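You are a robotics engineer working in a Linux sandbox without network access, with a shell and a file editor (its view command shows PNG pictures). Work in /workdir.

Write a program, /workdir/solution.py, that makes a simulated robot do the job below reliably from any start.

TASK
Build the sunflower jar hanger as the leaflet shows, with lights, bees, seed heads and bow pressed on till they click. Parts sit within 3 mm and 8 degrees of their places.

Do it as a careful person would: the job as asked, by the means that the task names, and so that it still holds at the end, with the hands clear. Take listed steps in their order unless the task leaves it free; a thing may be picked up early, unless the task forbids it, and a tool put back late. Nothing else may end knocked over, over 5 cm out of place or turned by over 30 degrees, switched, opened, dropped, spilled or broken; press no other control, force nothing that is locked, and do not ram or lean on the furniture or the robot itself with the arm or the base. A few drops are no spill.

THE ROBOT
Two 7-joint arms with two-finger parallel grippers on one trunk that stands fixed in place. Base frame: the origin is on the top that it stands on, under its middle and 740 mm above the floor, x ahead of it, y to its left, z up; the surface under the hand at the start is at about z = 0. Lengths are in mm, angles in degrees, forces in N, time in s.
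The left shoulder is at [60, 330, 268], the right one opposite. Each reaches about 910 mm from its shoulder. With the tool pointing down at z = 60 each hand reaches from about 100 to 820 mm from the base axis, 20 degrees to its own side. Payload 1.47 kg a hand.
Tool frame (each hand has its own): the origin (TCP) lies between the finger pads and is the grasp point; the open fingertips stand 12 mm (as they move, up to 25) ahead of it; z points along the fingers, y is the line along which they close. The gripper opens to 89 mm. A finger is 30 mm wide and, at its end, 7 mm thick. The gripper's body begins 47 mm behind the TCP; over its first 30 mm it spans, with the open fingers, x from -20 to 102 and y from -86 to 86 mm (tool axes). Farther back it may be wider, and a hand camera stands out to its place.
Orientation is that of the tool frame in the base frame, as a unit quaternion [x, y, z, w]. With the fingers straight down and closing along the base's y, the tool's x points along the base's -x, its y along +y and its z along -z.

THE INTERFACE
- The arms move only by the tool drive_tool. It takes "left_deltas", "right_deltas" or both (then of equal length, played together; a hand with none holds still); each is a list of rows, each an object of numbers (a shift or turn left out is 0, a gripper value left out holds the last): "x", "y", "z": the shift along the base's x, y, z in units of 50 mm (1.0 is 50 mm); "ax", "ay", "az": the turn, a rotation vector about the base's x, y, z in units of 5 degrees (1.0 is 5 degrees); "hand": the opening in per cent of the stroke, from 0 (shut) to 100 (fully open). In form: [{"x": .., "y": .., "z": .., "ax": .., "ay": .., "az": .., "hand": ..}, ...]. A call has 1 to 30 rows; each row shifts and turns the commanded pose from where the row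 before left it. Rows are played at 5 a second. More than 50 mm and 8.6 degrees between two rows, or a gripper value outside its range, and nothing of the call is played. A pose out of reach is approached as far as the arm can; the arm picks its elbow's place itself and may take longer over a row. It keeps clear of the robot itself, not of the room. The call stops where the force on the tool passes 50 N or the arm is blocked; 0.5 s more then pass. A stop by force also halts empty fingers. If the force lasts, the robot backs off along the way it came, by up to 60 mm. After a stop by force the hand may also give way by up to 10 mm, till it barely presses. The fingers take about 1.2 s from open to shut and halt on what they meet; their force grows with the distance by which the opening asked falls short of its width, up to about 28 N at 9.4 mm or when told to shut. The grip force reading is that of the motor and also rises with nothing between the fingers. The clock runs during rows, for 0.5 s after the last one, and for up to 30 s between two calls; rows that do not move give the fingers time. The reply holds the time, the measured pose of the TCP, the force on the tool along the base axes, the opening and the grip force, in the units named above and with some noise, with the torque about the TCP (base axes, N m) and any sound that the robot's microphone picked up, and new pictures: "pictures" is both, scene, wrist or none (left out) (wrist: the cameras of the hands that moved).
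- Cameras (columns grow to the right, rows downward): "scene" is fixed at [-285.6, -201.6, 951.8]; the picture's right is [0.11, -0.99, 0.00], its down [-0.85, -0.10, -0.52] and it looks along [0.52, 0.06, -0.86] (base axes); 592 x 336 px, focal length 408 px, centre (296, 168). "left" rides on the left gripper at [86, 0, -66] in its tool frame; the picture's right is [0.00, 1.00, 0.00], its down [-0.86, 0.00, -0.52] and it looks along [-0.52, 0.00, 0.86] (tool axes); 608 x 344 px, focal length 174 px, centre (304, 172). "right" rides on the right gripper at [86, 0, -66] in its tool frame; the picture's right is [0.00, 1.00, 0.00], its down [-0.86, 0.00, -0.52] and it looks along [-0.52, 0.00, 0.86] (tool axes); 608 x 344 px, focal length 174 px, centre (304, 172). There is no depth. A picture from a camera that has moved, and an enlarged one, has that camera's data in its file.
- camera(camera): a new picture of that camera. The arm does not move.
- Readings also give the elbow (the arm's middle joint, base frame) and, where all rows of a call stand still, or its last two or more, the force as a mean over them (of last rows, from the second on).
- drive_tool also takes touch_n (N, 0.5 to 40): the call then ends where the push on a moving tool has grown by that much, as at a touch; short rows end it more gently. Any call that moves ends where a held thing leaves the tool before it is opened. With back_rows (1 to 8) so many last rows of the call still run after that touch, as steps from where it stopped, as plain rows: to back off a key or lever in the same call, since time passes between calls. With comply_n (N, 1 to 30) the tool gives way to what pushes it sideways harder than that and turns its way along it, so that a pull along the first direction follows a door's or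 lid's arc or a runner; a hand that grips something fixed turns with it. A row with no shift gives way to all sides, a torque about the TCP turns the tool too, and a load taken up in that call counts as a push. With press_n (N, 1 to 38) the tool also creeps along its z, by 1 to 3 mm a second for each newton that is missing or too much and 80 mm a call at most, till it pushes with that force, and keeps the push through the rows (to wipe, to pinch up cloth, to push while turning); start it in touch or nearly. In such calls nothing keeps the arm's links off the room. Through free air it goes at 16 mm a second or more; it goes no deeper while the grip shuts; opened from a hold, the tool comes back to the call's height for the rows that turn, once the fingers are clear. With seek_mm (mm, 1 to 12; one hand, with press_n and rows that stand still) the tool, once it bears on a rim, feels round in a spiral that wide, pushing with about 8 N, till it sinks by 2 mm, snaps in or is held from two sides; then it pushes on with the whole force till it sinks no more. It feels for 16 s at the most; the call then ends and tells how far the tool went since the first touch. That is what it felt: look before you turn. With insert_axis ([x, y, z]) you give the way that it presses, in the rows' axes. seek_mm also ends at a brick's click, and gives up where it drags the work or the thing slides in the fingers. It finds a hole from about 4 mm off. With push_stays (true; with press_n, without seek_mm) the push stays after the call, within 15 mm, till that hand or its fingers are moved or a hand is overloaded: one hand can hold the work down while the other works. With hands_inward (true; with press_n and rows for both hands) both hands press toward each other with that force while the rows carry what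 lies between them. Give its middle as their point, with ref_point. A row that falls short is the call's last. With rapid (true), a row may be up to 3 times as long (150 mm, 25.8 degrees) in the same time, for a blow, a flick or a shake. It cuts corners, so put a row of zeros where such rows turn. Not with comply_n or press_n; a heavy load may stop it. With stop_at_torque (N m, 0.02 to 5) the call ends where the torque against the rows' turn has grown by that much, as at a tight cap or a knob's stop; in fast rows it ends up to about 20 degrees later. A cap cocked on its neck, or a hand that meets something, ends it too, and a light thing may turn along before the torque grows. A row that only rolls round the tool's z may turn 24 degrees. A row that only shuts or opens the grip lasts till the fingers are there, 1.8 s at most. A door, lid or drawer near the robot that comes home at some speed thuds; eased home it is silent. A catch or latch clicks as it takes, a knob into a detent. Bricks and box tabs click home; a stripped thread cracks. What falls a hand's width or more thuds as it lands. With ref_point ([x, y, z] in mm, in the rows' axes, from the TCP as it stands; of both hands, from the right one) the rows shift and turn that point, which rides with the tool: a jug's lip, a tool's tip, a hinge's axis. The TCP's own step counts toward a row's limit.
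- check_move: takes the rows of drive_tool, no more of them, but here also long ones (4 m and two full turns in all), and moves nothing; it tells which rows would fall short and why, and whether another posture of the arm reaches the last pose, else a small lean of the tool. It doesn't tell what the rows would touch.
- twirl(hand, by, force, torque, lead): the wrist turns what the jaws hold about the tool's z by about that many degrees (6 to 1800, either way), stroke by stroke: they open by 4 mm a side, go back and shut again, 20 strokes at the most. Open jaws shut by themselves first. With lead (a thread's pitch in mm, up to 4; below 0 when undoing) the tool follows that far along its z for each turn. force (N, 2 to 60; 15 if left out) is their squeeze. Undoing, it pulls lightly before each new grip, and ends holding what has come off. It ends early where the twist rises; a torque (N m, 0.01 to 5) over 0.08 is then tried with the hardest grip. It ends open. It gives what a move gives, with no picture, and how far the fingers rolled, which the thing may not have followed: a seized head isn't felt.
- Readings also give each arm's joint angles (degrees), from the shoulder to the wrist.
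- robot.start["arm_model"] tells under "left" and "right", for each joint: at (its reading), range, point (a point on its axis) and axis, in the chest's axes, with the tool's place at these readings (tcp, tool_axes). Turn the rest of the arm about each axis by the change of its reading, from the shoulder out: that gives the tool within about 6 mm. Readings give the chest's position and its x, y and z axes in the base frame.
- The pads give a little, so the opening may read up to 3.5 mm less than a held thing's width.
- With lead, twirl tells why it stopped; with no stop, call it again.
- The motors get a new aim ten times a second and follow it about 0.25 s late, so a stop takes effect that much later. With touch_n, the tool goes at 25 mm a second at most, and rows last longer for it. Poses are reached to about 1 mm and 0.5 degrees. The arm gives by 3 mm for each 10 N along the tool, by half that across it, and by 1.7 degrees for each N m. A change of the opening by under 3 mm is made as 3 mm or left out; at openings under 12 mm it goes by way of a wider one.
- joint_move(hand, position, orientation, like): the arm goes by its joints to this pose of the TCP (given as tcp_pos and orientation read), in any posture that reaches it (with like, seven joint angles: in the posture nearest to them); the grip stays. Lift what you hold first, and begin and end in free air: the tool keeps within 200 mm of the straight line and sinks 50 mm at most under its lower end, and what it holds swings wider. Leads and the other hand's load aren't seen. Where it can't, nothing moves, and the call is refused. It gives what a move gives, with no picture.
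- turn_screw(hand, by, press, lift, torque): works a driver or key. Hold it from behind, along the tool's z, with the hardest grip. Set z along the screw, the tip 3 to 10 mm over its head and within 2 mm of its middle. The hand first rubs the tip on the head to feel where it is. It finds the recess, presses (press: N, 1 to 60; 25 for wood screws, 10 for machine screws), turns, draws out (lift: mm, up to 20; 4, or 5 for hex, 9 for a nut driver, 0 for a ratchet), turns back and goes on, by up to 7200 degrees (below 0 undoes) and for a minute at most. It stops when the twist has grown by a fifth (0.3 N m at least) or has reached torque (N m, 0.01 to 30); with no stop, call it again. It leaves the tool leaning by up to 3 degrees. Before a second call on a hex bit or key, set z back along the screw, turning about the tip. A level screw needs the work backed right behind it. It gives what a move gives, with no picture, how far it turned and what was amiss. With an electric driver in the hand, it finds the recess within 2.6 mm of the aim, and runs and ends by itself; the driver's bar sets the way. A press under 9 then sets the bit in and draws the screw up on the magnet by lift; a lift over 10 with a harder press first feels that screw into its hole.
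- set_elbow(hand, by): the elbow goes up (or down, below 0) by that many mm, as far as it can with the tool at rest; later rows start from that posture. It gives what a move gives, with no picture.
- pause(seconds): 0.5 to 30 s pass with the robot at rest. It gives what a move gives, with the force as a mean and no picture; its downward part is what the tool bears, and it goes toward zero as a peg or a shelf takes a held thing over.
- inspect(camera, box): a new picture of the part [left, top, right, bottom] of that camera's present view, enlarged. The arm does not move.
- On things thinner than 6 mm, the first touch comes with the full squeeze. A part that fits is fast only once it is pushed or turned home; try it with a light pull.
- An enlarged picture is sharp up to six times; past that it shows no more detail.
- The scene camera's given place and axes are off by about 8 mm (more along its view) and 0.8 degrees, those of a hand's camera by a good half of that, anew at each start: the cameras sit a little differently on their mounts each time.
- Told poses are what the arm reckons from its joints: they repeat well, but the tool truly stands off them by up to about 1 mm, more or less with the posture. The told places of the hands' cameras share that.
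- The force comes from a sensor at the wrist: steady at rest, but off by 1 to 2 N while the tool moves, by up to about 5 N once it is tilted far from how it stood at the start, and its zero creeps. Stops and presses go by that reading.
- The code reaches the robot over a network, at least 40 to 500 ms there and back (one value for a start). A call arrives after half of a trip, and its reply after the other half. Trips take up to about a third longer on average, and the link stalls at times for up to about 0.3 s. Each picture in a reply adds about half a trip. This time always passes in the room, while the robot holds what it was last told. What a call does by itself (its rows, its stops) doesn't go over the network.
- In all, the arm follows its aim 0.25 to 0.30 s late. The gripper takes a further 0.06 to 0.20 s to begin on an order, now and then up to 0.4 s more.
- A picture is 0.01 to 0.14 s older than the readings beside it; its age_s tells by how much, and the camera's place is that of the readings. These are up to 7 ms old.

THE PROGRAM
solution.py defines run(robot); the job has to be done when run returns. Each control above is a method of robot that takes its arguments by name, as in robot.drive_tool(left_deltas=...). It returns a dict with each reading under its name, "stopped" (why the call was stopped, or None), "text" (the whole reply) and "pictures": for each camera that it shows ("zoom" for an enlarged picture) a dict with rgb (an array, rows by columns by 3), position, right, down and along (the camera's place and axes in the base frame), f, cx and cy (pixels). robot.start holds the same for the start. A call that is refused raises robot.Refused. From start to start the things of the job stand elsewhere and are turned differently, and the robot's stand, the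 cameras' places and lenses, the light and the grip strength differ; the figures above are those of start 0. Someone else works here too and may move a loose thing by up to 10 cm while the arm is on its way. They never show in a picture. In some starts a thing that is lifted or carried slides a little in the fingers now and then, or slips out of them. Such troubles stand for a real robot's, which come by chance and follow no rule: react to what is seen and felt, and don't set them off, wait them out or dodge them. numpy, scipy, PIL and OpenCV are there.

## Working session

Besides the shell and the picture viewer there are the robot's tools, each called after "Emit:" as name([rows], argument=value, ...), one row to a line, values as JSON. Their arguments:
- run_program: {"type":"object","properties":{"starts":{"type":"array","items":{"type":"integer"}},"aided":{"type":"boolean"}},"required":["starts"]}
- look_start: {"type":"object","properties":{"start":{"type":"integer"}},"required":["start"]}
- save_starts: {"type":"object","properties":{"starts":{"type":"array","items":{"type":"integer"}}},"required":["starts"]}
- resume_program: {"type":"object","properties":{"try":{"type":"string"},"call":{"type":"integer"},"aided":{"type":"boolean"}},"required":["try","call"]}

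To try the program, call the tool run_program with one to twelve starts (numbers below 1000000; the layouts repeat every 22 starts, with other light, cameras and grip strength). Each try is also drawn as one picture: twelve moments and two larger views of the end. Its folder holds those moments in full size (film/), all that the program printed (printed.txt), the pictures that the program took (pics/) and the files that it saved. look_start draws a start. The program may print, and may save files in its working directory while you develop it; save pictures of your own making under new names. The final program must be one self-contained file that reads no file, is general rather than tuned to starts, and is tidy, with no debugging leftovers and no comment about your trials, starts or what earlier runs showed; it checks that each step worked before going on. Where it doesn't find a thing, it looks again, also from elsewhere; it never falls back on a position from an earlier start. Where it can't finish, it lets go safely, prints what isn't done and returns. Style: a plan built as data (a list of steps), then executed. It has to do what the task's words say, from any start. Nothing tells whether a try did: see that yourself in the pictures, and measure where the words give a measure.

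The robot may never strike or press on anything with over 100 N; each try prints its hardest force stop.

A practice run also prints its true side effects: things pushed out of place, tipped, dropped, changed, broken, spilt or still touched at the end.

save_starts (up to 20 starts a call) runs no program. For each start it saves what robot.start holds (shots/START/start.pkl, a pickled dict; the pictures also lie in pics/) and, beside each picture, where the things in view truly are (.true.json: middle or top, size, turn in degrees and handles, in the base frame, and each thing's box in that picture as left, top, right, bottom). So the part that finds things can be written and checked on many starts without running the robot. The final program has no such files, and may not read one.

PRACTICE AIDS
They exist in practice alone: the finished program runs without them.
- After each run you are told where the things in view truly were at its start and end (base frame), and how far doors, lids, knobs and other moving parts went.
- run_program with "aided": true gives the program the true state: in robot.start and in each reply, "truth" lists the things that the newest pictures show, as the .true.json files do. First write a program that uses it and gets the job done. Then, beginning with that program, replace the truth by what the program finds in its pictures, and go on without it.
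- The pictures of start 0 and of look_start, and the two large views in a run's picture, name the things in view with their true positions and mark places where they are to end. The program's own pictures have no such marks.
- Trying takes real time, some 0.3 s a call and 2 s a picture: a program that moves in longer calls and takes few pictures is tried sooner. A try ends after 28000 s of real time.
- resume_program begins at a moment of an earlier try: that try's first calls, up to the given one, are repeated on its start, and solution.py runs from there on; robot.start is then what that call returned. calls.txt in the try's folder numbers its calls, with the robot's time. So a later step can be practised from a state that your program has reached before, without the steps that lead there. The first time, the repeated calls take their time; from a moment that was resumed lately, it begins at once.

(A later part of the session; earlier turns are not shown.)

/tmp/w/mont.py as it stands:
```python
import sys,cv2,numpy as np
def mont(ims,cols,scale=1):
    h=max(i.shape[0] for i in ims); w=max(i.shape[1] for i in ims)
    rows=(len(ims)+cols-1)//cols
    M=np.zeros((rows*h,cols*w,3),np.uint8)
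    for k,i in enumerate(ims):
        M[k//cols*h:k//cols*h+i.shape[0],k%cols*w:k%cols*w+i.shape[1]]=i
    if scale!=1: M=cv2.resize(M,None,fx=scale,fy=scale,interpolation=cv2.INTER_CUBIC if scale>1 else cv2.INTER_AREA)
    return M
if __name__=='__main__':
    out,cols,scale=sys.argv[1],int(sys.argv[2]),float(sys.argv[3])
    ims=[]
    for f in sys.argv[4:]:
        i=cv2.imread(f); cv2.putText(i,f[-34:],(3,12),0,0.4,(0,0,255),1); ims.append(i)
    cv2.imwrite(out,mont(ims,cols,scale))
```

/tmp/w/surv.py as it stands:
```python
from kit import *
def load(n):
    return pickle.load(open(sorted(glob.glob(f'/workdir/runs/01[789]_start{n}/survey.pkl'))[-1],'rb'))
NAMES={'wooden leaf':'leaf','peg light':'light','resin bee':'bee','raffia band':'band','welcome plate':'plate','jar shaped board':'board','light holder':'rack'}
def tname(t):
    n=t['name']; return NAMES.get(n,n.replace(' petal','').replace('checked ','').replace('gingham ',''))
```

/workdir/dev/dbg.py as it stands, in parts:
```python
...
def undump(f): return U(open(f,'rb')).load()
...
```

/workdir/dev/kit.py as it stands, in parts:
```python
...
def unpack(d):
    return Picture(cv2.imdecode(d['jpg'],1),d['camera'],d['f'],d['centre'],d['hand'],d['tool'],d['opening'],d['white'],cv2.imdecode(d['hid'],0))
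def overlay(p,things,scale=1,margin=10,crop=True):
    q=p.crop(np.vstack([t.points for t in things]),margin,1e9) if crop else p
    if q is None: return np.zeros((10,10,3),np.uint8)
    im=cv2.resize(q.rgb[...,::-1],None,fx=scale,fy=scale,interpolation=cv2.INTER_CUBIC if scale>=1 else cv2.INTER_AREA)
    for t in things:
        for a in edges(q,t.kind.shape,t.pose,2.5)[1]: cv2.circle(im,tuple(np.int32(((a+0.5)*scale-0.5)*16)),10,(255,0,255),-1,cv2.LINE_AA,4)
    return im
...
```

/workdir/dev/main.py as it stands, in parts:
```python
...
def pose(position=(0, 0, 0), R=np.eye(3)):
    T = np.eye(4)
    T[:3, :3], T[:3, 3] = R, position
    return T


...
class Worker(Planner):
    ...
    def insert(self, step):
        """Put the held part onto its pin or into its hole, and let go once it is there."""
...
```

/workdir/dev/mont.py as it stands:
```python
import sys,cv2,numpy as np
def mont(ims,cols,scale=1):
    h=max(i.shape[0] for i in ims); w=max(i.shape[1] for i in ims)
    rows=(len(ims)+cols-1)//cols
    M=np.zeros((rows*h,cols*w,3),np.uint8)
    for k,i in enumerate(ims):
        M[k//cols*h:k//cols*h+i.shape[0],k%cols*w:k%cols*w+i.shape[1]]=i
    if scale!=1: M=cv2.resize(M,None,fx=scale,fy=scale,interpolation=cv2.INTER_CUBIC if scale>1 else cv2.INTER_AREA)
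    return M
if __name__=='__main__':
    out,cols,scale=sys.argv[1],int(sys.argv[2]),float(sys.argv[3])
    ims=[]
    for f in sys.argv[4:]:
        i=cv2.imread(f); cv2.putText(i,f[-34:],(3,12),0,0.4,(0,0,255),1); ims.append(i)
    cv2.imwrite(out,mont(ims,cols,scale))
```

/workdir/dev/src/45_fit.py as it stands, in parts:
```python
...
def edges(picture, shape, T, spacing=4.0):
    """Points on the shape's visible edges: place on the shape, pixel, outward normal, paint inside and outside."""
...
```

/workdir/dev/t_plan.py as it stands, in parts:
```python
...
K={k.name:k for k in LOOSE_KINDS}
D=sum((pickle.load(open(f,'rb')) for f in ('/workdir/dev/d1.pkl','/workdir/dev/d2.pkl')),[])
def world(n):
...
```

```bash
cd /workdir; ls runs/031_start10/ov | sed -n '1,200p' | tr '\n' ' ' | cut -c1-1500; python3 dev/mont.py v/m.png 3 1.2 runs/031_start10/ov/0370_stock.jpg runs/031_start10/ov/0458_stock.jpg runs/031_start10/ov/0479_stock.jpg; cat dev/src/50_finding.py
```

```text
0073_stock.jpg 0087_stock.jpg 0091_board.jpg 0103_board.jpg 0107_stock.jpg 0113_stock.jpg 0124_held.jpg 0125_board.jpg 0131_sits.jpg 0137_board.jpg 0138_check.jpg 0144_stock.jpg 0155_held.jpg 0156_board.jpg 0162_sits.jpg 0168_board.jpg 0169_check.jpg 0187_stock.jpg 0206_stock.jpg 0212_stock.jpg 0224_held.jpg 0225_board.jpg 0231_sits.jpg 0237_board.jpg 0238_check.jpg 0247_stock.jpg 0258_held.jpg 0259_board.jpg 0265_sits.jpg 0271_board.jpg 0272_check.jpg 0278_stock.jpg 0299_stock.jpg 0305_stock.jpg 0316_held.jpg 0317_board.jpg 0323_sits.jpg 0329_board.jpg 0330_check.jpg 0337_stock.jpg 0364_stock.jpg 0370_stock.jpg 0392_stock.jpg 0398_stock.jpg 0409_held.jpg 0410_board.jpg 0416_sits.jpg 0430_board.jpg 0431_check.jpg 0450_stock.jpg 0458_stock.jpg 0473_stock.jpg 0479_stock.jpg 0494_stock.jpg 0500_stock.jpg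 0516_stock.jpg 0522_stock.jpg 0537_stock.jpg 0543_stock.jpg 0559_stock.jpg 0565_stock.jpg 0580_stock.jpg 0586_stock.jpg 0602_stock.jpg 0608_stock.jpg 0623_stock.jpg 0629_stock.jpg 0645_stock.jpg 0651_stock.jpg 0666_stock.jpg 0672_stock.jpg 0688_stock.jpg 0694_stock.jpg 
# ---------------------------------------------------------------- finding things in pictures

LEVEL, ASLANT = [4, 4, 0.01, 0.01, 0.01, 12], [4, 4, 4, 15, 15, 12]  # how far a guess may be off, in mm and degrees
GOOD, FAIR = 0.72, 0.62  # least quality of a fit that counts: for a new find, and for a thing that was expected there


def refine(pictures, thing, doubt, reaches, sunk=0.0):
    """Fit a thing to pictures, moving it along and about the base's axes; returns it and the quality of the fit."""
    shape = thing.kind.shape.above(sunk) if sunk > 0 else thing.kind.shape
    pivot = pose(thing.middle)
    start = inverse(pivot) @ thing.pose
    x, found = fit(pictures, shape, lambda x, _: pivot @ twist(x) @ start, doubt, reaches)
    return Thing(thing.kind, pivot @ twist(x) @ start), found / thing.kind.clear


class Map:
    """A picture as seen from straight above, and what is still unexplained in it."""

    def __init__(self, picture, low, high, step, of_interest=None):
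        self.picture, self.step, self.top = picture, step, picture.from_above(low, high, step=step)
        self.seen = np.float32(self.top.hidden == 0)
        if of_interest:
            pixels = np.moveaxis(np.indices(self.seen.shape)[::-1], 0, -1)
            self.seen *= of_interest(self.top.at_height(pixels, 6.0))
        table = (self.seen * greyish(self.top.colours, 0.1))[..., None]
        self.colours = self.top.colours / np.maximum(
            (smooth(self.top.colours * table, 30 / step) + 0.02) / (smooth(table, 30 / step)[..., None] + 0.02), 0.1)
        self.costs = {}
        self.open = self.cost(list(PAINTS).index("table")).copy()

    def cost(self, paint):
        """For each pixel, 0 if it looks like that paint, up to 1 if it doesn't."""
        if paint not in self.costs:
            self.costs[paint] = self.seen * np.minimum(misfit(self.colours, paint) / 3.5, 1) ** 2
        return self.costs[paint]

    def paints(self, thing):
        return thing.kind.shape.paints[draw(self.top, thing.kind.shape, thing.pose)[0]]

    def explain(self, thing):
        paints = self.paints(thing)
        self.open = np.where(cv2.erode(np.uint8(paints >= 0), np.ones((5, 5))), self.seen, self.open)
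        for paint in np.unique(paints[paints >= 0]):
            area = cv2.dilate(np.uint8(paints == paint), np.ones((5, 5))) > 0
            self.open[area] = np.minimum(self.open, self.cost(paint))[area]

    def sees(self, points):
        pixels = self.top.project(points)
        return self.top.shows(pixels, 0) & (sample(self.seen, pixels) > 0.5)

    def patches(self, least):
        """Masks of the unexplained patches that are at least that wide."""
        size = max(round(least / self.step), 1)
        mask = cv2.morphologyEx(np.uint8(self.open > 0.55), cv2.MORPH_OPEN, np.ones((size, size)))
        count, labels = cv2.connectedComponents(cv2.dilate(mask, np.ones((7, 7))))
        return [(labels == k) & (mask > 0) for k in range(1, count)]

    def matches(self, kind, rest, patch):
        """Places on the patch where that kind would explain most, turn by turn: (area explained, share of it, pose)."""
        rows, columns = np.nonzero(patch)
        pixel = np.array([columns.min() + columns.max(), rows.min() + rows.max()]) // 2
        middle = self.top.at_height(pixel, 6.0)
        points = apply(rest, kind.shape.points)
        half = int((norm(points[:, :2]).max() + points[:, 2].max()) / self.step) + 2
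        span = np.array([np.ptp(columns), np.ptp(rows)]) // 2 + int(8 / self.step)
        canvas = replace(self.top, centre=self.top.centre - pixel + half, hidden=np.zeros((2 * half + 1,) * 2, np.uint8))
        shift = np.c_[np.eye(2), span + half - pixel]
        gains = {paint: cv2.warpAffine(np.float32(self.open - self.cost(paint)), shift, 2 * (span + half) + 1)
                 for paint in np.unique(kind.shape.paints[:-1])}
        step = np.clip(np.degrees(3 * self.step / norm(points[:, :2]).max()), 5, 20)
        found = []
        for yaw in kind.yaws(step) if rest[2, 2] > 0.9 else np.arange(0, 360, 20):
            T = flat(*middle[:2], 0, yaw) @ rest
            paints = kind.shape.paints[draw(canvas, kind.shape, T)[0]]
            total = sum(cv2.matchTemplate(gain, np.float32(paints == paint), cv2.TM_CCORR) for paint, gain in gains.items())
            _, best, _, at = cv2.minMaxLoc(total)
            found.append((best * self.step ** 2, best / max((paints >= 0).sum(), 1),
                          flat(*(np.array(at) - span) * self.step * [1, -1]) @ T))
        return sorted(found, key=lambda match: -match[0])

    def best_fit(self, guesses, doubt):
        """The guess that fits the picture best once it is refined, and the quality of its fit."""
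        for keep, reaches in ((4, (4,)), (1, (3, 1.5, 1))):
            fits = sorted((refine([self.picture], guess, doubt, reaches) for guess in guesses), key=lambda found: -found[1])
            guesses = [thing for thing, _ in fits[:keep]]
        thing, quality = fits[0]
        return thing, quality * (self.sees(thing.cloud).mean() > 0.55 and -4 < thing.points[:, 2].min() < 55)

    def fit_aslant(self, thing, quality):
        """Improve on a level fit of that quality, if the thing leans on something."""
        pivot = pose(thing.middle)
        leaning, better = self.best_fit([Thing(thing.kind, pivot @ twist([0, 0, 0, *tilt, 0]) @ inverse(pivot) @ thing.pose)
                                         for tilt in [(0, 0), *oval(18, count=6)]], ASLANT)
        return leaning if better > quality + 0.1 else thing, max(quality, better - 0.02)

    def recognise(self, patch, others):
        """The thing that explains most of the patch and whose edges are there, or None."""
        options = []
        for kind in LOOSE_KINDS:
            gain = self.open[patch] - np.min([self.cost(paint)[patch] for paint in set(kind.shape.paints[:-1])], 0)
            if np.maximum(gain, 0).sum() * self.step ** 2 > 0.1 * kind.shape.area:
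                options += [(kind, self.matches(kind, rest, patch)) for rest in kind.rests]
        fits, least_gain = [], 0.0
        for kind, matches in sorted(options, key=lambda option: -option[1][0][0]):
            gain, share, _ = matches[0]
            if gain > least_gain and share > 0.08:
                poses = distinct([T for _, _, T in matches], kind.guesses)
                fits.append(self.best_fit([self.settle(Thing(kind, T), others) for T in poses], LEVEL))
                least_gain = max(least_gain, 0.7 * gain * (fits[-1][1] > GOOD))
        if all(quality < 0.88 for _, quality in fits):
            fits = [self.fit_aslant(*found) for found in sorted(fits, key=lambda found: -found[1])[:3] if found[1] > 0.25]
        thing, quality = max(fits, key=lambda found: found[1], default=(None, 0))
        return thing if quality > GOOD else None

    def settle(self, thing, others):
        """Slide the thing along the line of sight till it rests on the table or on the others."""
        line = self.picture.camera[:3, 3] - thing.middle
        for other in sorted(others, key=lambda other: -other.pose[2, 3] - other.kind.deck):
            moved = Thing(thing.kind, pose(line * (other.pose[2, 3] + other.kind.deck) / line[2]) @ thing.pose)
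            if other.kind.deck and other.covers(moved.middle):
                return moved
        return thing

    def things(self, others, expected=()):
        """The things that the picture shows besides the others, and points on whatever else stands out."""
        found, rest = [], np.zeros_like(self.open, bool)
        for other in others:
            self.explain(other)
        patches = self.patches(5)
        while patches:
            patch = max(patches, key=np.sum)
            thing = self.recognise(patch, others + found)
            if thing and all(norm(thing.middle - other.middle) > 6 for other in found):
                found.append(thing)
                self.explain(thing)
            else:
                rest |= patch
            patches = [patch for patch in self.patches(5) if (patch & ~rest).any()]
        for guess in expected:
            if all(norm(guess.middle - thing.middle) > (20 if thing.kind is guess.kind else 8) for thing in found):
                thing, quality = self.best_fit([guess], LEVEL if guess.lies_level else ASLANT)
                if quality > FAIR:
                    found.append(thing)
                    self.explain(thing)
        unknown = cv2.morphologyEx(np.uint8(rest & (self.open > 0.55)), cv2.MORPH_OPEN, np.ones((7, 7)))
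        return found, self.top.at_height(3 * np.argwhere(unknown[::3, ::3])[:, ::-1], 6.0)


def distinct(poses, count):
    """The first few of these poses that are turned well apart."""
    chosen = []
    for T in poses:
        if len(chosen) < count and all(apart(T, other)[1] > min(35, 300 / count) for other in chosen):
            chosen.append(T)
    return chosen


def rough_boards(picture):
    """The likeliest poses of the board in a picture, and the share of the board that they explain."""
    top = Map(picture, (-300, -900), (950, 900), 4.0)
    blue = top.open - top.cost(list(PAINTS).index("blue")) > 0.4
    count, labels = cv2.connectedComponents(cv2.morphologyEx(np.uint8(blue), cv2.MORPH_OPEN, np.ones((4, 4))))
    if count < 2:
        return [], 0.0
    patch = cv2.dilate(np.uint8(labels == 1 + np.bincount(labels.ravel())[1:].argmax()), np.ones((30, 30)))
    matches = top.matches(BOARD, np.eye(4), patch)
    return distinct([T for _, _, T in matches], 2), matches[0][1]
```

View /workdir/v/m.png

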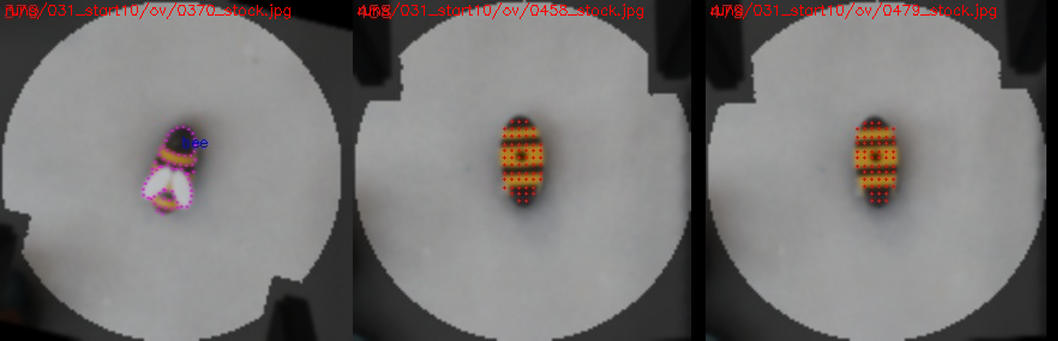

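```bash
cd /workdir; for s in 1 2 10 18 21; do echo == $s; grep -n -B2 "left the tool" runs/031_start$s/log.txt | cut -c1-330; done | head -70
```

```text
== 1
256-255 330.5 drive_tool {'left_deltas': (1, {})} [456.8, 155.6, 23.5] q [25.6, 15.4, -1.8, 136.6, 0.9, 28.0, 143.9] F [0.1, 0.3, 0.7] w 53.2  
257-256 332.0 drive_tool {'left_deltas': (4, {'z': 0.3})} [457.7, 155.7, 83.9] q [25.8, 6.7, -2.1, 135.3, 0.3, 38.0, 144.2] F [0.0, 0.3, -0.2] w 53.2  
258:257 334.3 joint_move {'hand': 'left', 'position': [254.5, -108.9, 95.5], 'like': [57.3, 12.8, 9.0, 124.7, -2.9, 42.7, 4.6]} [405.0, 38.8, 87.4] q [36.0, 9.1, 4.3, 131.3, -1.4, 39.7, 91.1] F [-1.0, 0.1, -0.7] w 21.7 stopped (left hand): the held thing left the tool; the commanded pose  
--
776-775 1114.6 drive_tool {'left_deltas': (1, {})} [510.8, 180.5, 29.9] q [19.2, 32.6, 5.8, 105.6, -18.7, 64.0, -23.3] F [0.2, 0.4, 0.0] w 12.2  
777-776 1116.3 drive_tool {'left_deltas': (5, {'z': 0.24})} [510.3, 180.3, 90.2] q [18.9, 26.4, 6.6, 104.4, -17.2, 71.3, -25.5] F [0.1, 0.6, -0.3] w 12.2  
778:777 1118.8 joint_move {'hand': 'left', 'position': [494.1, 184.6, 73.5], 'like': [38.7, 28.2, -3.5, 111.3, -37.7, 71.6, 59.7]} [494.2, 184.7, 72.6] q [35.6, 23.7, -3.0, 116.0, -35.4, 64.1, 48.5] F [0.5, 0.5, 0.8] w 0.0 stopped (left hand): the held thing left the tool; the commanded pose  
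== 2
150-150 163.3 drive_tool {'right_deltas': (4, {'x': 0.003, 'y': 0.004, 'z': -0.036, 'ax': -0.007, 'ay': 0.002, 'az': -0.009}), 'touch_n': 4} [310.1, -530.0, 26.5] q [-43.0, -1.5, 4.4, 159.6, 0.7, 21.9, -11.7] F [-0.1, 0.3, 0.6] w 37.7  
151-151 164.7 drive_tool {'right_deltas': (1, {})} [310.1, -530.1, 26.5] q [-43.0, -1.5, 4.3, 159.6, 0.7, 21.9, -11.7] F [-0.1, 0.2, 0.9] w 26.0  
152:152 166.2 drive_tool {'right_deltas': (4, {'z': 0.3})} [309.9, -529.8, 86.6] q [-42.2, -14.1, 3.7, 158.1, 1.8, 35.9, -12.5] F [-0.1, 0.2, 0.4] w 0.0 stopped in row 4 (right hand): the held thing left the tool; the comma 
== 10
282-282 322.8 drive_tool {'left_deltas': (4, {'x': -0.004, 'y': -0.002, 'z': -0.034, 'ax': 0.011, 'ay': -0.021, 'az': 0.001}), 'touch_n': 4} [250.1, 36.4, 26.6] q [79.0, 3.2, -21.4, 153.8, 2.7, 23.2, 72.7] F [0.1, 0.5, 0.1] w 44.4  
283-283 324.3 drive_tool {'left_deltas': (1, {})} [250.1, 36.7, 26.5] q [79.0, 3.2, -21.4, 153.8, 2.8, 23.2, 72.7] F [-0.5, 0.5, 2.5] w 31.9  
284:284 325.7 drive_tool {'left_deltas': (4, {'z': 0.3})} [250.3, 37.2, 85.9] q [77.2, -8.7, -20.7, 152.4, -5.4, 35.9, 78.7] F [0.0, 0.3, -0.2] w 0.0 stopped in row 4 (left hand): the held thing left the tool; the comman 
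--
344-344 396.1 joint_move {'hand': 'left', 'position': [607.8, 85.7, 187.4], 'like': [25.7, 27.4, -2.2, 86.6, 1.4, 66.4, 65.5]} [607.4, 85.7, 188.1] q [25.7, 27.3, -2.2, 86.8, 1.4, 66.3, 65.4] F [0.3, 0.0, 0.1] w 18.8  
345-345 398.6 joint_move {'hand': 'left', 'position': [326.1, -133.2, 98.8], 'like': [61.9, 21.1, -2.1, 112.0, 1.7, 46.8, 144.3]} [325.6, -132.9, 99.0] q [59.5, 20.9, 0.6, 112.3, 0.1, 46.5, 145.5] F [0.4, 0.2, -0.2] w 18.8  
346:346 400.2 drive_tool {'left_deltas': (3, {'x': 0.004, 'y': -0.002, 'z': -0.286, 'ax': 0.001, 'ay': 0.015, 'az': 0.001}), 'touch_n': 8} [326.0, -133.4, 71.7] q [61.3, 23.9, -1.4, 112.9, 1.4, 43.0, 144.5] F [0.3, 0.1, 0.1] w 0.0 stopped in row 2 (left hand): the held thing left the tool; the comman 
--
374-374 432.4 drive_tool {'left_deltas': (4, {'x': -0.005, 'y': -0.003, 'z': -0.031, 'ax': -0.003, 'ay': -0.021, 'az': 0.025}), 'touch_n': 4} [452.5, -2.2, 27.3] q [44.9, 26.1, -4.8, 118.6, 4.0, 35.1, 112.8] F [0.2, -0.1, 0.1] w 30.8  
375-375 433.9 drive_tool {'left_deltas': (1, {})} [452.4, -2.3, 27.3] q [45.4, 26.1, -5.1, 118.7, 3.4, 35.0, 113.4] F [0.2, 0.3, 0.1] w 18.8  
376:376 435.4 drive_tool {'left_deltas': (4, {'z': 0.3})} [452.5, -2.2, 87.3] q [45.9, 18.9, -5.8, 117.6, 2.3, 43.2, 114.2] F [0.3, 0.1, 0.0] w 0.0 stopped in row 4 (left hand): the held thing left the tool; the comman 
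== 18
119-119 137.4 drive_tool {'right_deltas': (4, {'z': 0.3})} [478.7, 38.7, 86.8] q [48.7, 26.6, -8.1, 106.1, 4.7, 47.8, 151.2] F [-0.4, -0.6, 0.1] w 26.0  
120-120 140.5 joint_move {'hand': 'right', 'position': [267.1, 198.4, 99.2], 'like': [68.5, 26.7, 0.1, 103.2, -0.0, 50.0, 42.0]} [266.6, 198.4, 99.2] q [67.1, 26.6, 1.6, 103.3, -0.7, 49.9, 42.4] F [-0.1, -0.7, 0.0] w 26.0  
121:121 142.3 drive_tool {'right_deltas': (3, {'x': 0.003, 'y': 0.0, 'z': -0.261, 'ax': -0.008, 'ay': -0.003, 'az': 0.0}), 'touch_n': 8} [267.6, 198.1, 65.8] q [67.0, 29.9, 1.7, 104.3, -1.0, 45.7, 42.6] F [-0.1, -0.5, 0.2] w 0.0 stopped in row 3 (right hand): the held thing left the tool; the comma 
== 21
543-543 None camera {'camera': 'left'}  
544-544 709.4 pause {'seconds': 2}  
545:545 710.2 joint_move {'hand': 'left', 'position': [251.0, -83.5, 269.1], 'like': [54.7, 9.9, -2.6, 99.6, 24.5, 90.9, -132.0]} [202.2, -72.0, 87.0] q [12.1, 27.2, 32.9, 128.6, 53.0, 64.6, -145.4] F [0.0, 0.4, 0.3] w 0.0 stopped (left hand): the held thing left the tool; the commanded pose  
--
1039-1039 1394.5 drive_tool {'right_deltas': (4, {'z': 0.3})} [177.4, 25.7, 91.9] q [60.0, -4.8, 11.7, 147.5, 2.1, 37.0, -74.6] F [0.4, 0.0, 0.1] w 12.9  
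1040-1040 1397.5 joint_move {'hand': 'right', 'position': [408.1, -83.1, 114.1], 'like': [47.3, 1.6, -11.8, 135.7, -0.1, 42.5, 38.1]} [408.3, -82.9, 114.4] q [37.6, 1.6, -2.0, 135.6, -0.7, 42.6, 38.6] F [0.3, 0.0, 0.1] w 12.9  
1041:1041 1399.5 drive_tool {'right_deltas': (3, {'x': -0.001, 'y': -0.001, 'z': -0.282, 'ax': 0.012, 'ay': 0.003, 'az': 0.002}), 'touch_n': 8} [407.9, -83.6, 80.7] q [37.4, 5.7, -1.8, 137.3, -0.6, 36.9, 38.4] F [0.5, -0.2, 0.3] w 0.0 stopped in row 3 (right hand): the held thing left the tool; the comma 
```

```bash
cd /workdir; sed -n '/STEP bee 3/,$p' runs/031_start18/trace.txt | cut -c1-250 | head -24; sed -n '/STEP light 3/,/STEP light 4/p' runs/031_start21/trace.txt | cut -c1-250 | head -30
```

```text
[438 537s] STEP bee 3 real 583
[438 537s]  plan bee 3 cpu0 None
[454 544s]   stock [513.0, 689.0] 444.0 cpu4 found ['rack[384.0, 560.0]', 'bow[399.0, 762.0]', 'light[539.0, 465.0]', 'light[542.0, 521.0]', 'light[249.0, 628.0]', 'bee[440.0, 670.0]'] unk 0 known 13
[454 544s]  plan bee 3 cpu0 bee@[439.9, 669.9, 7.3] y-53.8 l0.0 left c5.8 tilt27 open 31 ease 0.0  
[460 557s]   stock [440.0, 670.0] 71.0 cpu1 found ['bee@[441.0, 668.3, 7.4] y-53.4 l0.0 T[440.0, 669.0, 7.0] y127.0 tilt0 z[0.0, 15.0]'] unk 0 known 13
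[466 568s]   picked w 18.8
[471 573s] PRINT bee 3: the bee can't be made out in the fingers
[471 573s] TROUBLE Trouble the bee can't be made out in the fingers
[477 580s] PRINT bee 3: the bee can't be made out in the fingers
[477 580s] TROUBLE Trouble the bee can't be made out in the fingers
[482 584s]   stock [274.0, 507.0] 120 cpu0 found [] unk 0 known 12
[484 590s]   lower F 2 left -0.8 off [0.1, -0.1] F [1.1, 0.1, 0.0]
[487 594s]  plan bee 3 cpu0 bee@[274.3, 507.3, 7.4] y-150.0 l0.0 left c5.2 tilt27 open 31 ease 0.0  
[492 598s]   stock [274.0, 507.0] 71.0 cpu1 found ['bee@[275.0, 507.6, 7.4] y-150.2 l0.0 T[276.0, 508.0, 7.0] y29.0 tilt0 z[0.0, 15.0]'] unk 0 known 13
[498 609s]   picked w 18.8
[503 614s] PRINT bee 3: the bee can't be made out in the fingers
[503 614s] TROUBLE Trouble the bee can't be made out in the fingers
[509 620s] PRINT bee 3: the bee can't be made out in the fingers
[509 620s] TROUBLE Trouble the bee can't be made out in the fingers
[514 625s]   stock [274.0, 477.0] 120 cpu0 found [] unk 0 known 12
[516 631s]   lower F 2 left 0.1 off [-0.8, -0.3] F [1.7, 0.3, -0.2]
[519 634s]  plan bee 3 cpu0 bee@[274.5, 477.3, 7.4] y-150.0 l0.0 left c5.3 tilt27 open 31 ease 0.0  
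[524 638s]   stock [274.0, 477.0] 71.0 cpu1 found ['bee@[274.0, 477.1, 7.4] y-150.3 l0.0 T[275.0, 477.0, 7.0] y29.0 tilt0 z[0.0, 15.0]'] unk 0 known 13
[530 649s]   picked w 18.8
[527 681s] STEP light 3 real 734
[527 681s]  plan light 3 cpu1 light@[151.4, -43.8, 6.2] y16.7 l89.0 left c9.7 tilt25 open 25 ease 0.0  -> [181.0, -84.0]
[533 690s]   stock [151.0, -44.0] 61.55 cpu0 found ['light@[150.8, -43.6, 6.2] y16.6 l89.0 T[151.0, -43.0, 6.0] y111.0 tilt89 z[-2.0, 14.0]'] unk 0 known 10
[539 700s]   picked w 12.6
[543 706s] PRINT light 3: the light is no longer in the fingers
[543 706s] TROUBLE Dropped the light is no longer in the fingers
[545 710s] PRINT light 3: the part slipped out of the fingers
[545 710s] TROUBLE Dropped the part slipped out of the fingers
[561 715s]   stock [181.0, -54.0] 444.0 cpu7 found ['rack[383.0, 159.0]', 'bow[183.0, 32.0]', 'light[287.0, -15.0]'] unk 198 known 10
[561 715s]  plan light 3 cpu1 light@[287.2, -14.7, 6.2] y-146.3 l89.0 left c9.4 tilt25 open 25 ease 0.0  -> [265.0, 128.0]
[567 733s]   stock [287.0, -15.0] 61.55 cpu0 found ['light@[287.5, -14.0, 6.2] y-146.1 l89.0 T[286.0, -15.0, 6.0] y8.0 tilt89 z[0.0, 13.0]'] unk 0 known 10
[573 744s]   picked w 12.9
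[578 750s]   stock [265.0, 128.0] 120 cpu0 found [] unk 0 known 9
[580 756s]   lower F 2 left -0.5 off [0.8, 0.1] F [0.1, 0.0, 1.2]
[583 760s]  plan light 3 cpu0 light@[265.3, 128.2, 17.1] y-120.0 l0.0 right c2.4 tilt0 open 25 ease 0.0  
[593 776s]   stock [265.0, 128.0] 61.55 cpu0 found ['light@[265.7, 128.0, 17.1] y0.3 l0.0 T[266.0, 129.0, 17.0] y59.0 tilt0 z[0.0, 35.0]'] unk 0 known 10
[599 786s]   picked w 12.9
[604 791s]   held q1.01 n 1 moved [0.2, 0.3, -0.1, -0.4, 0.6, -0.0] w 12.6 light@[436.2, -353.6, 41.8] y179.6 l0.7 T[437.0, -353.0, 42.0] y-18.0 tilt0 z[25.0, 59.0]
[605 791s]   board q0.89 n 1 moved [-0.2, -0.4, 0.0] [0.03, 0.05, 0.02]
[608 798s]   lower F 4 left 1.1 off [0.2, -0.1] F [-0.2, 0.3, 0.5]
[608 798s]   in True at [0.2, -0.1, 1.1]
[611 799s]   sits light 3 True q1.00 rel [-0.6, -0.8, 1.4, -1.5, 0.1, 0.1] light@[435.5, -354.7, 22.4] y179.7 l1.5 T[436.0, -354.0, 23.0] y-18.0 tilt1 z[5.0, 40.0]
[613 803s]   pressplan right tilt0 ease 0.0
[618 812s]   lower F 3 left 1.5 off [1.0, 0.7] F [0.1, 0.3, 0.9]
[622 817s]   PRESS light 3 right clicks 1 maxF 19
[626 820s]   board q0.87 n 1 moved [0.3, 0.2, 0.1] [0.0, 0.01, 0.05]
[627 820s]   CHECK light 3 True q0.86 rel [0.6, -0.5, -0.3, -0.3, -0.5, -0.0] light@[434.9, -355.1, 21.0] y-90.4 l0.5 T[435.0, -354.0, 21.0] y-19.0 tilt0 z[4.0, 39.0]
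[627 820s] STEP light 4 real 867
```

```bash
cd /workdir; ls runs/031_start18/ov | grep -i fail | head -3 ; python3 dev/mont.py v/m.png 3 1 runs/031_start18/ov/0471*.jpg runs/031_start18/ov/0503*.jpg $(ls runs/031_start18/ov/04[0-3]*held.jpg | tail -1); cat dev/src/80_planner.py
```

```text
0471_sight_held_FAIL.jpg
0477_sight_held_FAIL.jpg
0503_sight_held_FAIL.jpg
# ---------------------------------------------------------------- planning how to move a part

EASES = (0.0, 0.6, 1.3)  # shares of the safety margins that are given up in turn where there is little room


@dataclass(eq=False)
class Step:
    name: str
    kind: Kind
    seat: np.ndarray  # the part's place on the board
    entry: float  # how far over its seat it first meets the board's pin or hole
    clicks: bool = False


@dataclass(eq=False)
class Transfer:
    """One pick and place."""
    thing: Thing
    hand: str
    hold: Hold
    tool: np.ndarray  # in the thing's frame
    opening: float
    posture: np.ndarray  # in which the hand stands over the thing
    cost: float
    slant: float = 0.0  # of the way down to the thing
    spot: np.ndarray = None  # the pose in which the thing is set down, unless it goes to its seat
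    troubles: int = 0


def can_set_down(tools):
    """Whether the tools, given over a level surface, point down and keep the hand off it."""
    balls = hand_balls(20)[1]
    return ((tools[:, 2, 2] < -0.25) & ((apply(tools, balls[:, :3])[..., 2] - balls[:, 3]).min(1) > 4)
            & (apply(tools, box((-15, 0, 20), (15, 0, 25)))[..., 2].min(1) > -3))


class Planner(Scout):
    """Chooses the part, the hand and the grip, and where to set a part down in between."""

    def costs(self, space, poses, tools, per_degree=1 / 15, slant=0.0):
        """What it takes to grip a thing in each pose (rows) at each tool pose (columns), and the postures over it."""
        tools = np.asarray(poses)[:, None] @ tools
        costs, postures = space.reach(tools, self.joints(space.hand), slant=slant)
        return costs + per_degree * lean_of(tools), postures

    def grips(self, thing, without=()):
        """The ways in which the hands can take the thing where it lies, the easiest first."""
        if any(thing.bears(other) for other in self.things if other not in without):
            return []
        ways = []
        for hand in HANDS:
            for hold in (hold for hold in thing.kind.holds if hold.rest is thing.rest):
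                tools = hold.tools(self.ease > 0)
                for spare, slant, penalty in [(12, 0, 0.0), (7, 0, 1.5)] + [(9, 1.4, 1.0)] * (self.ease > 0):
                    space = self.space_for(hand, hold.width + spare, (thing, *without))
                    extra = penalty + hold.cost + 0.4 * (hand in self.parked)
                    costs, postures = (a[0] for a in self.costs(space, [thing.pose], tools, slant=slant))
                    ways += [Transfer(thing, hand, hold, tool, hold.width + spare, q, cost + extra, slant)
                             for tool, q, cost in zip(tools, postures, costs) if np.isfinite(cost)]
                    tools = tools[np.isinf(costs)]
                    if not len(tools):
                        break
        return sorted(ways, key=lambda way: way.cost)

    def seat_costs(self, step, hand, tools, without):
        """What it takes to bring the part to its seat with each of these grips."""
        space = self.space_for(hand, step.kind.holds[0].width + 8, without)
        return self.costs(space, step.kind.alike(self.board.pose @ step.seat), tools)[0].min(0)

    def spots(self, thing):
        """Free places on the table, those with room round them and on the way to the board first."""
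        taken = np.vstack([self.obstacles((thing,))[::4], self.cells[~self.seen | (self.doubt == 0) | (self.doubt > 1)]])
        room = cKDTree(taken[:, :2]).query(self.cells[:, :2])[0] - max(thing.kind.shape.radius, 20)
        cost = (norm(self.cells - thing.middle) + norm(self.cells - self.board.middle)) / 300 + np.maximum(70 - room, 0) / 15
        chosen = []
        for k in np.argsort(cost + 0.3 * RANDOM.random(len(cost))):
            if room[k] > 15 and len(chosen) < 30 and all(norm(self.cells[k] - other) > 55 for other, _ in chosen):
                chosen.append((self.cells[k], cost[k]))
        return chosen

    def grips_to_seat(self, step, thing):
        """For each hand the best few grips in which it can bring the thing to its seat: (room, tools, costs)."""
        hold, onward = thing.kind.holds[0], []
        tools = hold.tools(self.ease > 0)
        for hand in HANDS:
            costs = self.seat_costs(step, hand, tools, (thing,))
            best = np.argsort(costs)[:min(4, np.isfinite(costs).sum())]
            onward += [(self.space_for(hand, hold.width + 12, (thing,)), tools[best], costs[best])] * (len(best) > 0)
        return onward

    def grips_to_stand(self, thing):
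        """For each hand the grips in which it can stand the lying thing up: (room, tools, costs)."""
        hold = next(hold for hold in thing.kind.holds if hold.rest is thing.rest)
        tools = hold.tools()[can_set_down(hold.tools())]
        return [(self.space_for(hand, hold.width + 12, (thing,)), tools, lean_of(thing.rest @ tools) / 15) for hand in HANDS]

    def by_way_of_table(self, ways, rest, onward=None):
        """The best of these ways to set their thing down in that rest, where one of the onward grips can take it."""
        ways = [way for way in ways if can_set_down(rest @ way.tool[None])[0]]
        ways = [way for hand in HANDS for way in [way for way in ways if way.hand == hand][:4]]
        if not ways or onward == []:
            return None
        thing, found = ways[0].thing, []
        spaces = [self.space_for(way.hand, way.hold.width + 12, (thing,)) for way in ways]
        for spot, spot_cost in self.spots(thing):
            poses = np.array([flat(*spot, yaw) @ rest for yaw in AROUND])
            after = 0.0 if onward is None else np.min(
                [(self.costs(space, poses, tools)[0] + costs).min(1) for space, tools, costs in onward], 0)
            if np.isinf(np.min(after)):
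                continue
            totals = np.array([way.cost + spot_cost + after + self.costs(space, poses, way.tool[None], 1 / 40)[0][:, 0]
                               for way, space in zip(ways, spaces)])
            k, turn = np.unravel_index(np.argmin(totals), totals.shape)
            if np.isfinite(totals[k, turn]):
                found.append(replace(ways[k], cost=totals[k, turn], spot=poses[turn]))
            if len(found) == 4:
                break
        return min(found, key=lambda way: way.cost, default=None)

    def aside(self, ways):
        """The best of these ways to put their thing out of the way, upright if that can be."""
        return self.by_way_of_table(ways, UPRIGHT) or (self.by_way_of_table(ways, ways[0].hold.rest) if ways else None)

    def straight_to_seat(self, step, ways):
        """The best of these ways that goes on to the seat in the same grip, or None."""
        found = []
        for hand in HANDS:
            some = [way for way in ways if way.hand == hand and way.hold is step.kind.holds[0]]
            costs = self.seat_costs(step, hand, np.array([way.tool for way in some]), (some[0].thing,)) if some else ()
            found += [replace(way, cost=way.cost + cost) for way, cost in zip(some, costs) if np.isfinite(cost)]
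        return min(found, key=lambda way: way.cost, default=None)

    def transfers(self, step):
        """Transfers that bring a part for that step nearer to its seat, the best sort first; None where there is none."""
        near_seat = cKDTree(Thing(step.kind, self.board.pose @ step.seat).cloud[:, :2])
        in_the_way = [thing for thing in self.things if near_seat.query(thing.cloud[:, :2])[0].min() < 3]
        for other in in_the_way:
            if other.kind is not step.kind:
                yield self.aside(self.grips(other))
        parts = ([thing for thing in in_the_way if thing.kind is step.kind]
                 or [thing for thing in self.things if thing.kind is step.kind])
        free = sorted(filter(None, map(self.grips, parts)), key=lambda ways: ways[0].cost)
        yield min(filter(None, (self.straight_to_seat(step, ways) for ways in free)), key=lambda way: way.cost, default=None)
        for ways in free:
            yield self.by_way_of_table(ways, UPRIGHT, self.grips_to_seat(step, ways[0].thing))
        for ways in (ways for ways in free if ways[0].hold.rest is not UPRIGHT):
            yield self.by_way_of_table(ways, UPRIGHT)
            yield self.by_way_of_table(ways, ways[0].hold.rest, self.grips_to_stand(ways[0].thing))
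        for thing in (thing for thing in parts if all(ways[0].thing is not thing for ways in free)):
            for other in sorted(self.things, key=lambda other: norm(other.middle - thing.middle))[1:4]:
                if self.grips(thing, (other,)):
                    yield self.aside(self.grips(other))

    def plan(self, step):
        """The next transfer for that step, with full margins if that can be; None if there is none."""
        for self.ease in (0.0, 0.3, 1.0):
            for transfer in filter(None, self.transfers(step)):
                return transfer
        self.ease = 0.0

    def crampedness(self, step, shift):
        """How hard the step's seat is to get at, with the board shifted so far; 0 if there is room enough."""
        step = replace(step, seat=inverse(self.board.pose) @ pose(shift) @ self.board.pose @ step.seat)
        cost = min(self.seat_costs(step, hand, step.kind.holds[0].tools(), (self.board,)).min() for hand in HANDS)
        return np.clip(cost - 2.5, 0, 10)

    def plan_slide(self, steps):
        """The shift of the board that gives most room at these seats without its running into anything."""
        others = cKDTree(self.obstacles((self.board,))[:, :2])
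        outline = self.board.cloud[::5]

        def cost(shift):
            room = others.query(outline[:, :2] + shift[:2])[0].min() if others.n else np.inf
            return (sum(self.crampedness(step, shift) for step in steps) + norm(shift) / 30 + max(20 - room, 0) / 5
                    + 10 * (~self.on_table(outline + 1.3 * shift)).any())

        return min([np.zeros(3), *level(oval(20, count=12), 0), *level(oval(33, count=12), 0)], key=cost)

    def plan_press(self, step, hand):
        """How to set the shut fingertips, or their lower edge, on the seated part: hand, pose and posture over it."""
        top = apply(self.board.pose @ step.seat, [0, 0, step.kind.shape.height])
        tools = np.array([pose(top, downward(yaw_of(self.tool(hand)) + yaw, tilt)) @ flat(-13.5 * np.sign(tilt), 0, -fingertip(0))
                          for yaw in AROUND for tilt in (0, 8, -8, 15, -15, 22, -22, 30, -30)])
        for self.ease in EASES:
            options = [(cost + 2 * (arm != hand) + lean_of(tool) / 3, arm, tool, q) for arm in HANDS
                       for cost, q, tool in zip(*self.space_for(arm, 0).reach(tools, self.joints(arm), 45), tools)
                       if np.isfinite(cost)]
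            if options:
                return min(options, key=lambda option: option[0])[1:]
        raise Trouble(f"no hand can press on the {step.kind.name}")
```

View /workdir/v/m.png

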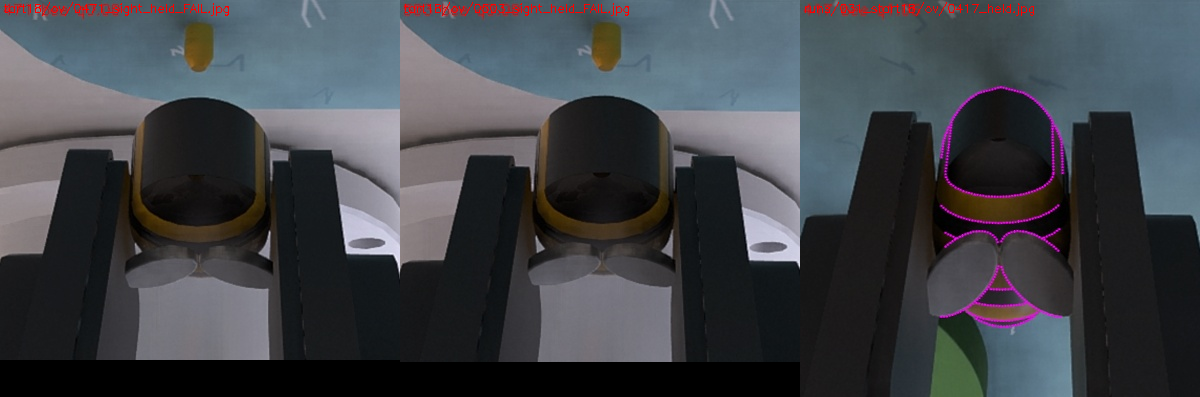

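```bash
cd /workdir; cat dev/src/45_fit.py; sed -n '/^def draw/,/^def [a-z]/p' dev/src/40_picture.py; cat > /tmp/a.py <<'E'
import sys; sys.path.insert(0,'/workdir/dev')
from dbg import *
d=undump('/workdir/runs/031_start18/st/0471_sight_held_FAIL.pkl')
p=unpack(d['pics'][0]); g=d['guess']; print(d['q'],g.pose.round(1),p.camera.round(2))
e=edges(p,g.kind.shape,g.pose,2.5); print([len(a) for a in e])
cv2.imwrite('/workdir/v/m.png',overlay(p,[g],1,14))
E
python3 /tmp/a.py
```

```text
# ---------------------------------------------------------------- matching shapes to pictures

def misfit(colours, paint, gloom=1.0):
    """How far colours lie from what a paint (given by its number) may look like, in standard deviations."""
    nominal, (low, high, scatter) = PALETTE[paint, :3], np.moveaxis(PALETTE[paint, 3:], -1, 0)
    shade = np.clip((colours * nominal).sum(-1) / (nominal ** 2).sum(-1), gloom * low, high)
    return norm(colours - shade[..., None] * nominal) / scatter


def draw(picture, shape, T):
    """The number of the piece that each pixel shows (-1 for none), and the corners of each piece's outline."""
    pixels = np.float32(picture.project(apply(T, shape.points)))
    labels, outlines = np.full(picture.hidden.shape, -1, np.int16), {}
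    for k in np.lexsort((-norm(apply(T, shape.middles) - picture.camera[:3, 3]), shape.layers[:-1])).tolist():
        index = np.arange(shape.first[k], shape.first[k + 1])
        index = index[pixels[index, 0] > -1e4]
        if len(index) > 2:
            outlines[k] = index[cv2.convexHull(pixels[index], returnPoints=False)[:, 0]]
            cv2.fillConvexPoly(labels, np.int32(np.round(pixels[outlines[k]] * 16)), k, shift=4)
    return labels, outlines


def edges(picture, shape, T, spacing=4.0):
    """Points on the shape's visible edges: place on the shape, pixel, outward normal, paint inside and outside."""
    labels, outlines = draw(picture, shape, T)
    corners, rows = picture.project(apply(T, shape.points)), [np.zeros((0, 6))]
    for k, index in outlines.items():
        index = np.r_[index, index[0]]
        sides = np.diff(corners[index], axis=0)
        run = np.r_[0, np.cumsum(np.minimum(norm(sides), 1500))]
        at = np.interp(np.arange(spacing / 2, run[-1], spacing), run, np.arange(len(run)))
        side, share = at.astype(int), at[:, None] % 1
        rows.append(np.c_[shape.points[index[side]] * (1 - share) + shape.points[index[side + 1]] * share,
                          unit(sides[side, ::-1] * [1, -1]), np.full(len(at), k)])
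    rows = np.vstack(rows)
    pixels = picture.project(apply(T, rows[:, :3]))
    seen = picture.shows(pixels - 3 * rows[:, 3:5]) & picture.shows(pixels + 3 * rows[:, 3:5])
    points, normals, piece, pixels = rows[seen, :3], rows[seen, 3:5], rows[seen, 5].astype(int), pixels[seen]
    inner, outer = (labels[tuple(np.int32(np.round(pixels + s * normals)).T[::-1])] for s in (-1.3, 2.0))
    keep = (inner == piece) & ((shape.paints[outer] != shape.paints[piece]) | (shape.layers[outer] != shape.layers[piece]))
    return points[keep], pixels[keep], normals[keep], shape.paints[piece[keep]], shape.paints[outer[keep]]


def edge_profiles(picture, pixels, normals, inside, outside, reach):
    """Along each normal: the places (pixels from the start) of steps in colour, and how well each suits the paints."""
    steps = np.arange(-reach - 3, reach + 4)
    line = pixels[:, None] + steps[:, None] * normals[:, None]
    colours = sample(picture.colours, line)
    step = norm(colours[:, 2:] - colours[:, :-2])
    before, here, after = step[:, 1:-3], step[:, 2:-2], step[:, 3:-1]
    places = steps[3:-3] + np.clip(0.5 * (before - after) / np.minimum(before - 2 * here + after, -1e-6), -0.5, 0.5)
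    inner, outer = colours[:, 1:-5], colours[:, 5:-1]

    def suits(colours, paint):
        return 1 / (1 + (misfit(colours, paint[:, None], picture.gloom) / 3.5) ** 2)

    beyond = np.where(outside[:, None] < 0, 1.2 - 0.6 * suits(outer, inside), 0.3 + 0.7 * suits(outer, outside))
    faint = 0.05 * (0.4 + norm(colours[:, 3:-3]))
    worth = here ** 2 / (here ** 2 + faint ** 2) * suits(inner, inside) * np.minimum(beyond, 1)
    return places, worth * (here >= before) * (here > after) * picture.shows(line[:, 3:-3])


def fit(pictures, shape, place, doubt, reaches=(4.0, 1.5, 0.7)):
    """Fit a shape's edges to pictures.

    place(x, picture) is the shape's pose for the unknowns x, which lie near 0 within about doubt.
    Returns x, and the share of the edges that were found.
    """
    doubt = np.asarray(doubt, float)
    x, found = np.zeros(len(doubt)), 0.0
    for reach in reaches:
        slopes, places, worths, blurs, bold = [], [], [], [], []
        for whole in pictures:
            T = place(x, whole)
            p = whole.crop(apply(T, shape.points), 2 * reach + 3, 7 / reach)
            points, pixels, normals, inside, outside = edges(p, shape, T) if p else [()] * 5
            if len(points) < 8:
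                continue
            scale = p.scale(apply(T, points))[:, None]
            at, worth = edge_profiles(p, pixels, normals, inside, outside, 8)
            moved = np.array([p.project(apply(place(x + 0.01 * e, whole), points)) for e in np.eye(len(x))])
            slopes.append(((moved - pixels) * normals).sum(-1).T / 0.01 / scale)
            places.append(at / scale)
            worths.append(worth)
            blurs.append(1 / scale)
            bold.append(np.where(inside == outside, 0.2, 1.0))
        if not slopes:
            return x, 0.0
        J, places, worths, pixel = (np.vstack(a) for a in (slopes, places, worths, blurs))
        dx, rows = np.zeros(len(x)), np.arange(len(J))
        for width in np.repeat([1.0, 0.5, 0.25], 3) * reach:
            width = np.maximum(width, pixel)
            weights = worths / (1 + ((places - (J @ dx)[:, None]) / width) ** 2) ** 2
            best = weights.argmax(1)
            w = weights[rows, best] / (pixel[:, 0] + 0.2) ** 2
            dx = np.linalg.solve(J.T * w @ J + np.diag(doubt ** -2), J.T * w @ places[rows, best] - x / doubt ** 2)
        x = x + dx
        found = np.average((worths * (np.abs(places - (J @ dx)[:, None]) < 0.25 + pixel)).max(1), weights=np.hstack(bold))
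    return x, found
0.0 [[ -1.    0.1   0.  185.1]
 [ -0.1  -1.    0.  328.4]
 [  0.    0.    1.   29.8]
 [  0.    0.    0.    1. ]] [[  0.12  -0.53  -0.84 293.07]
 [ -0.99  -0.06  -0.1  337.5 ]
 [ -0.     0.85  -0.53  74.9 ]
 [  0.     0.     0.     1.  ]]
[0, 0, 0, 0, 0]
```

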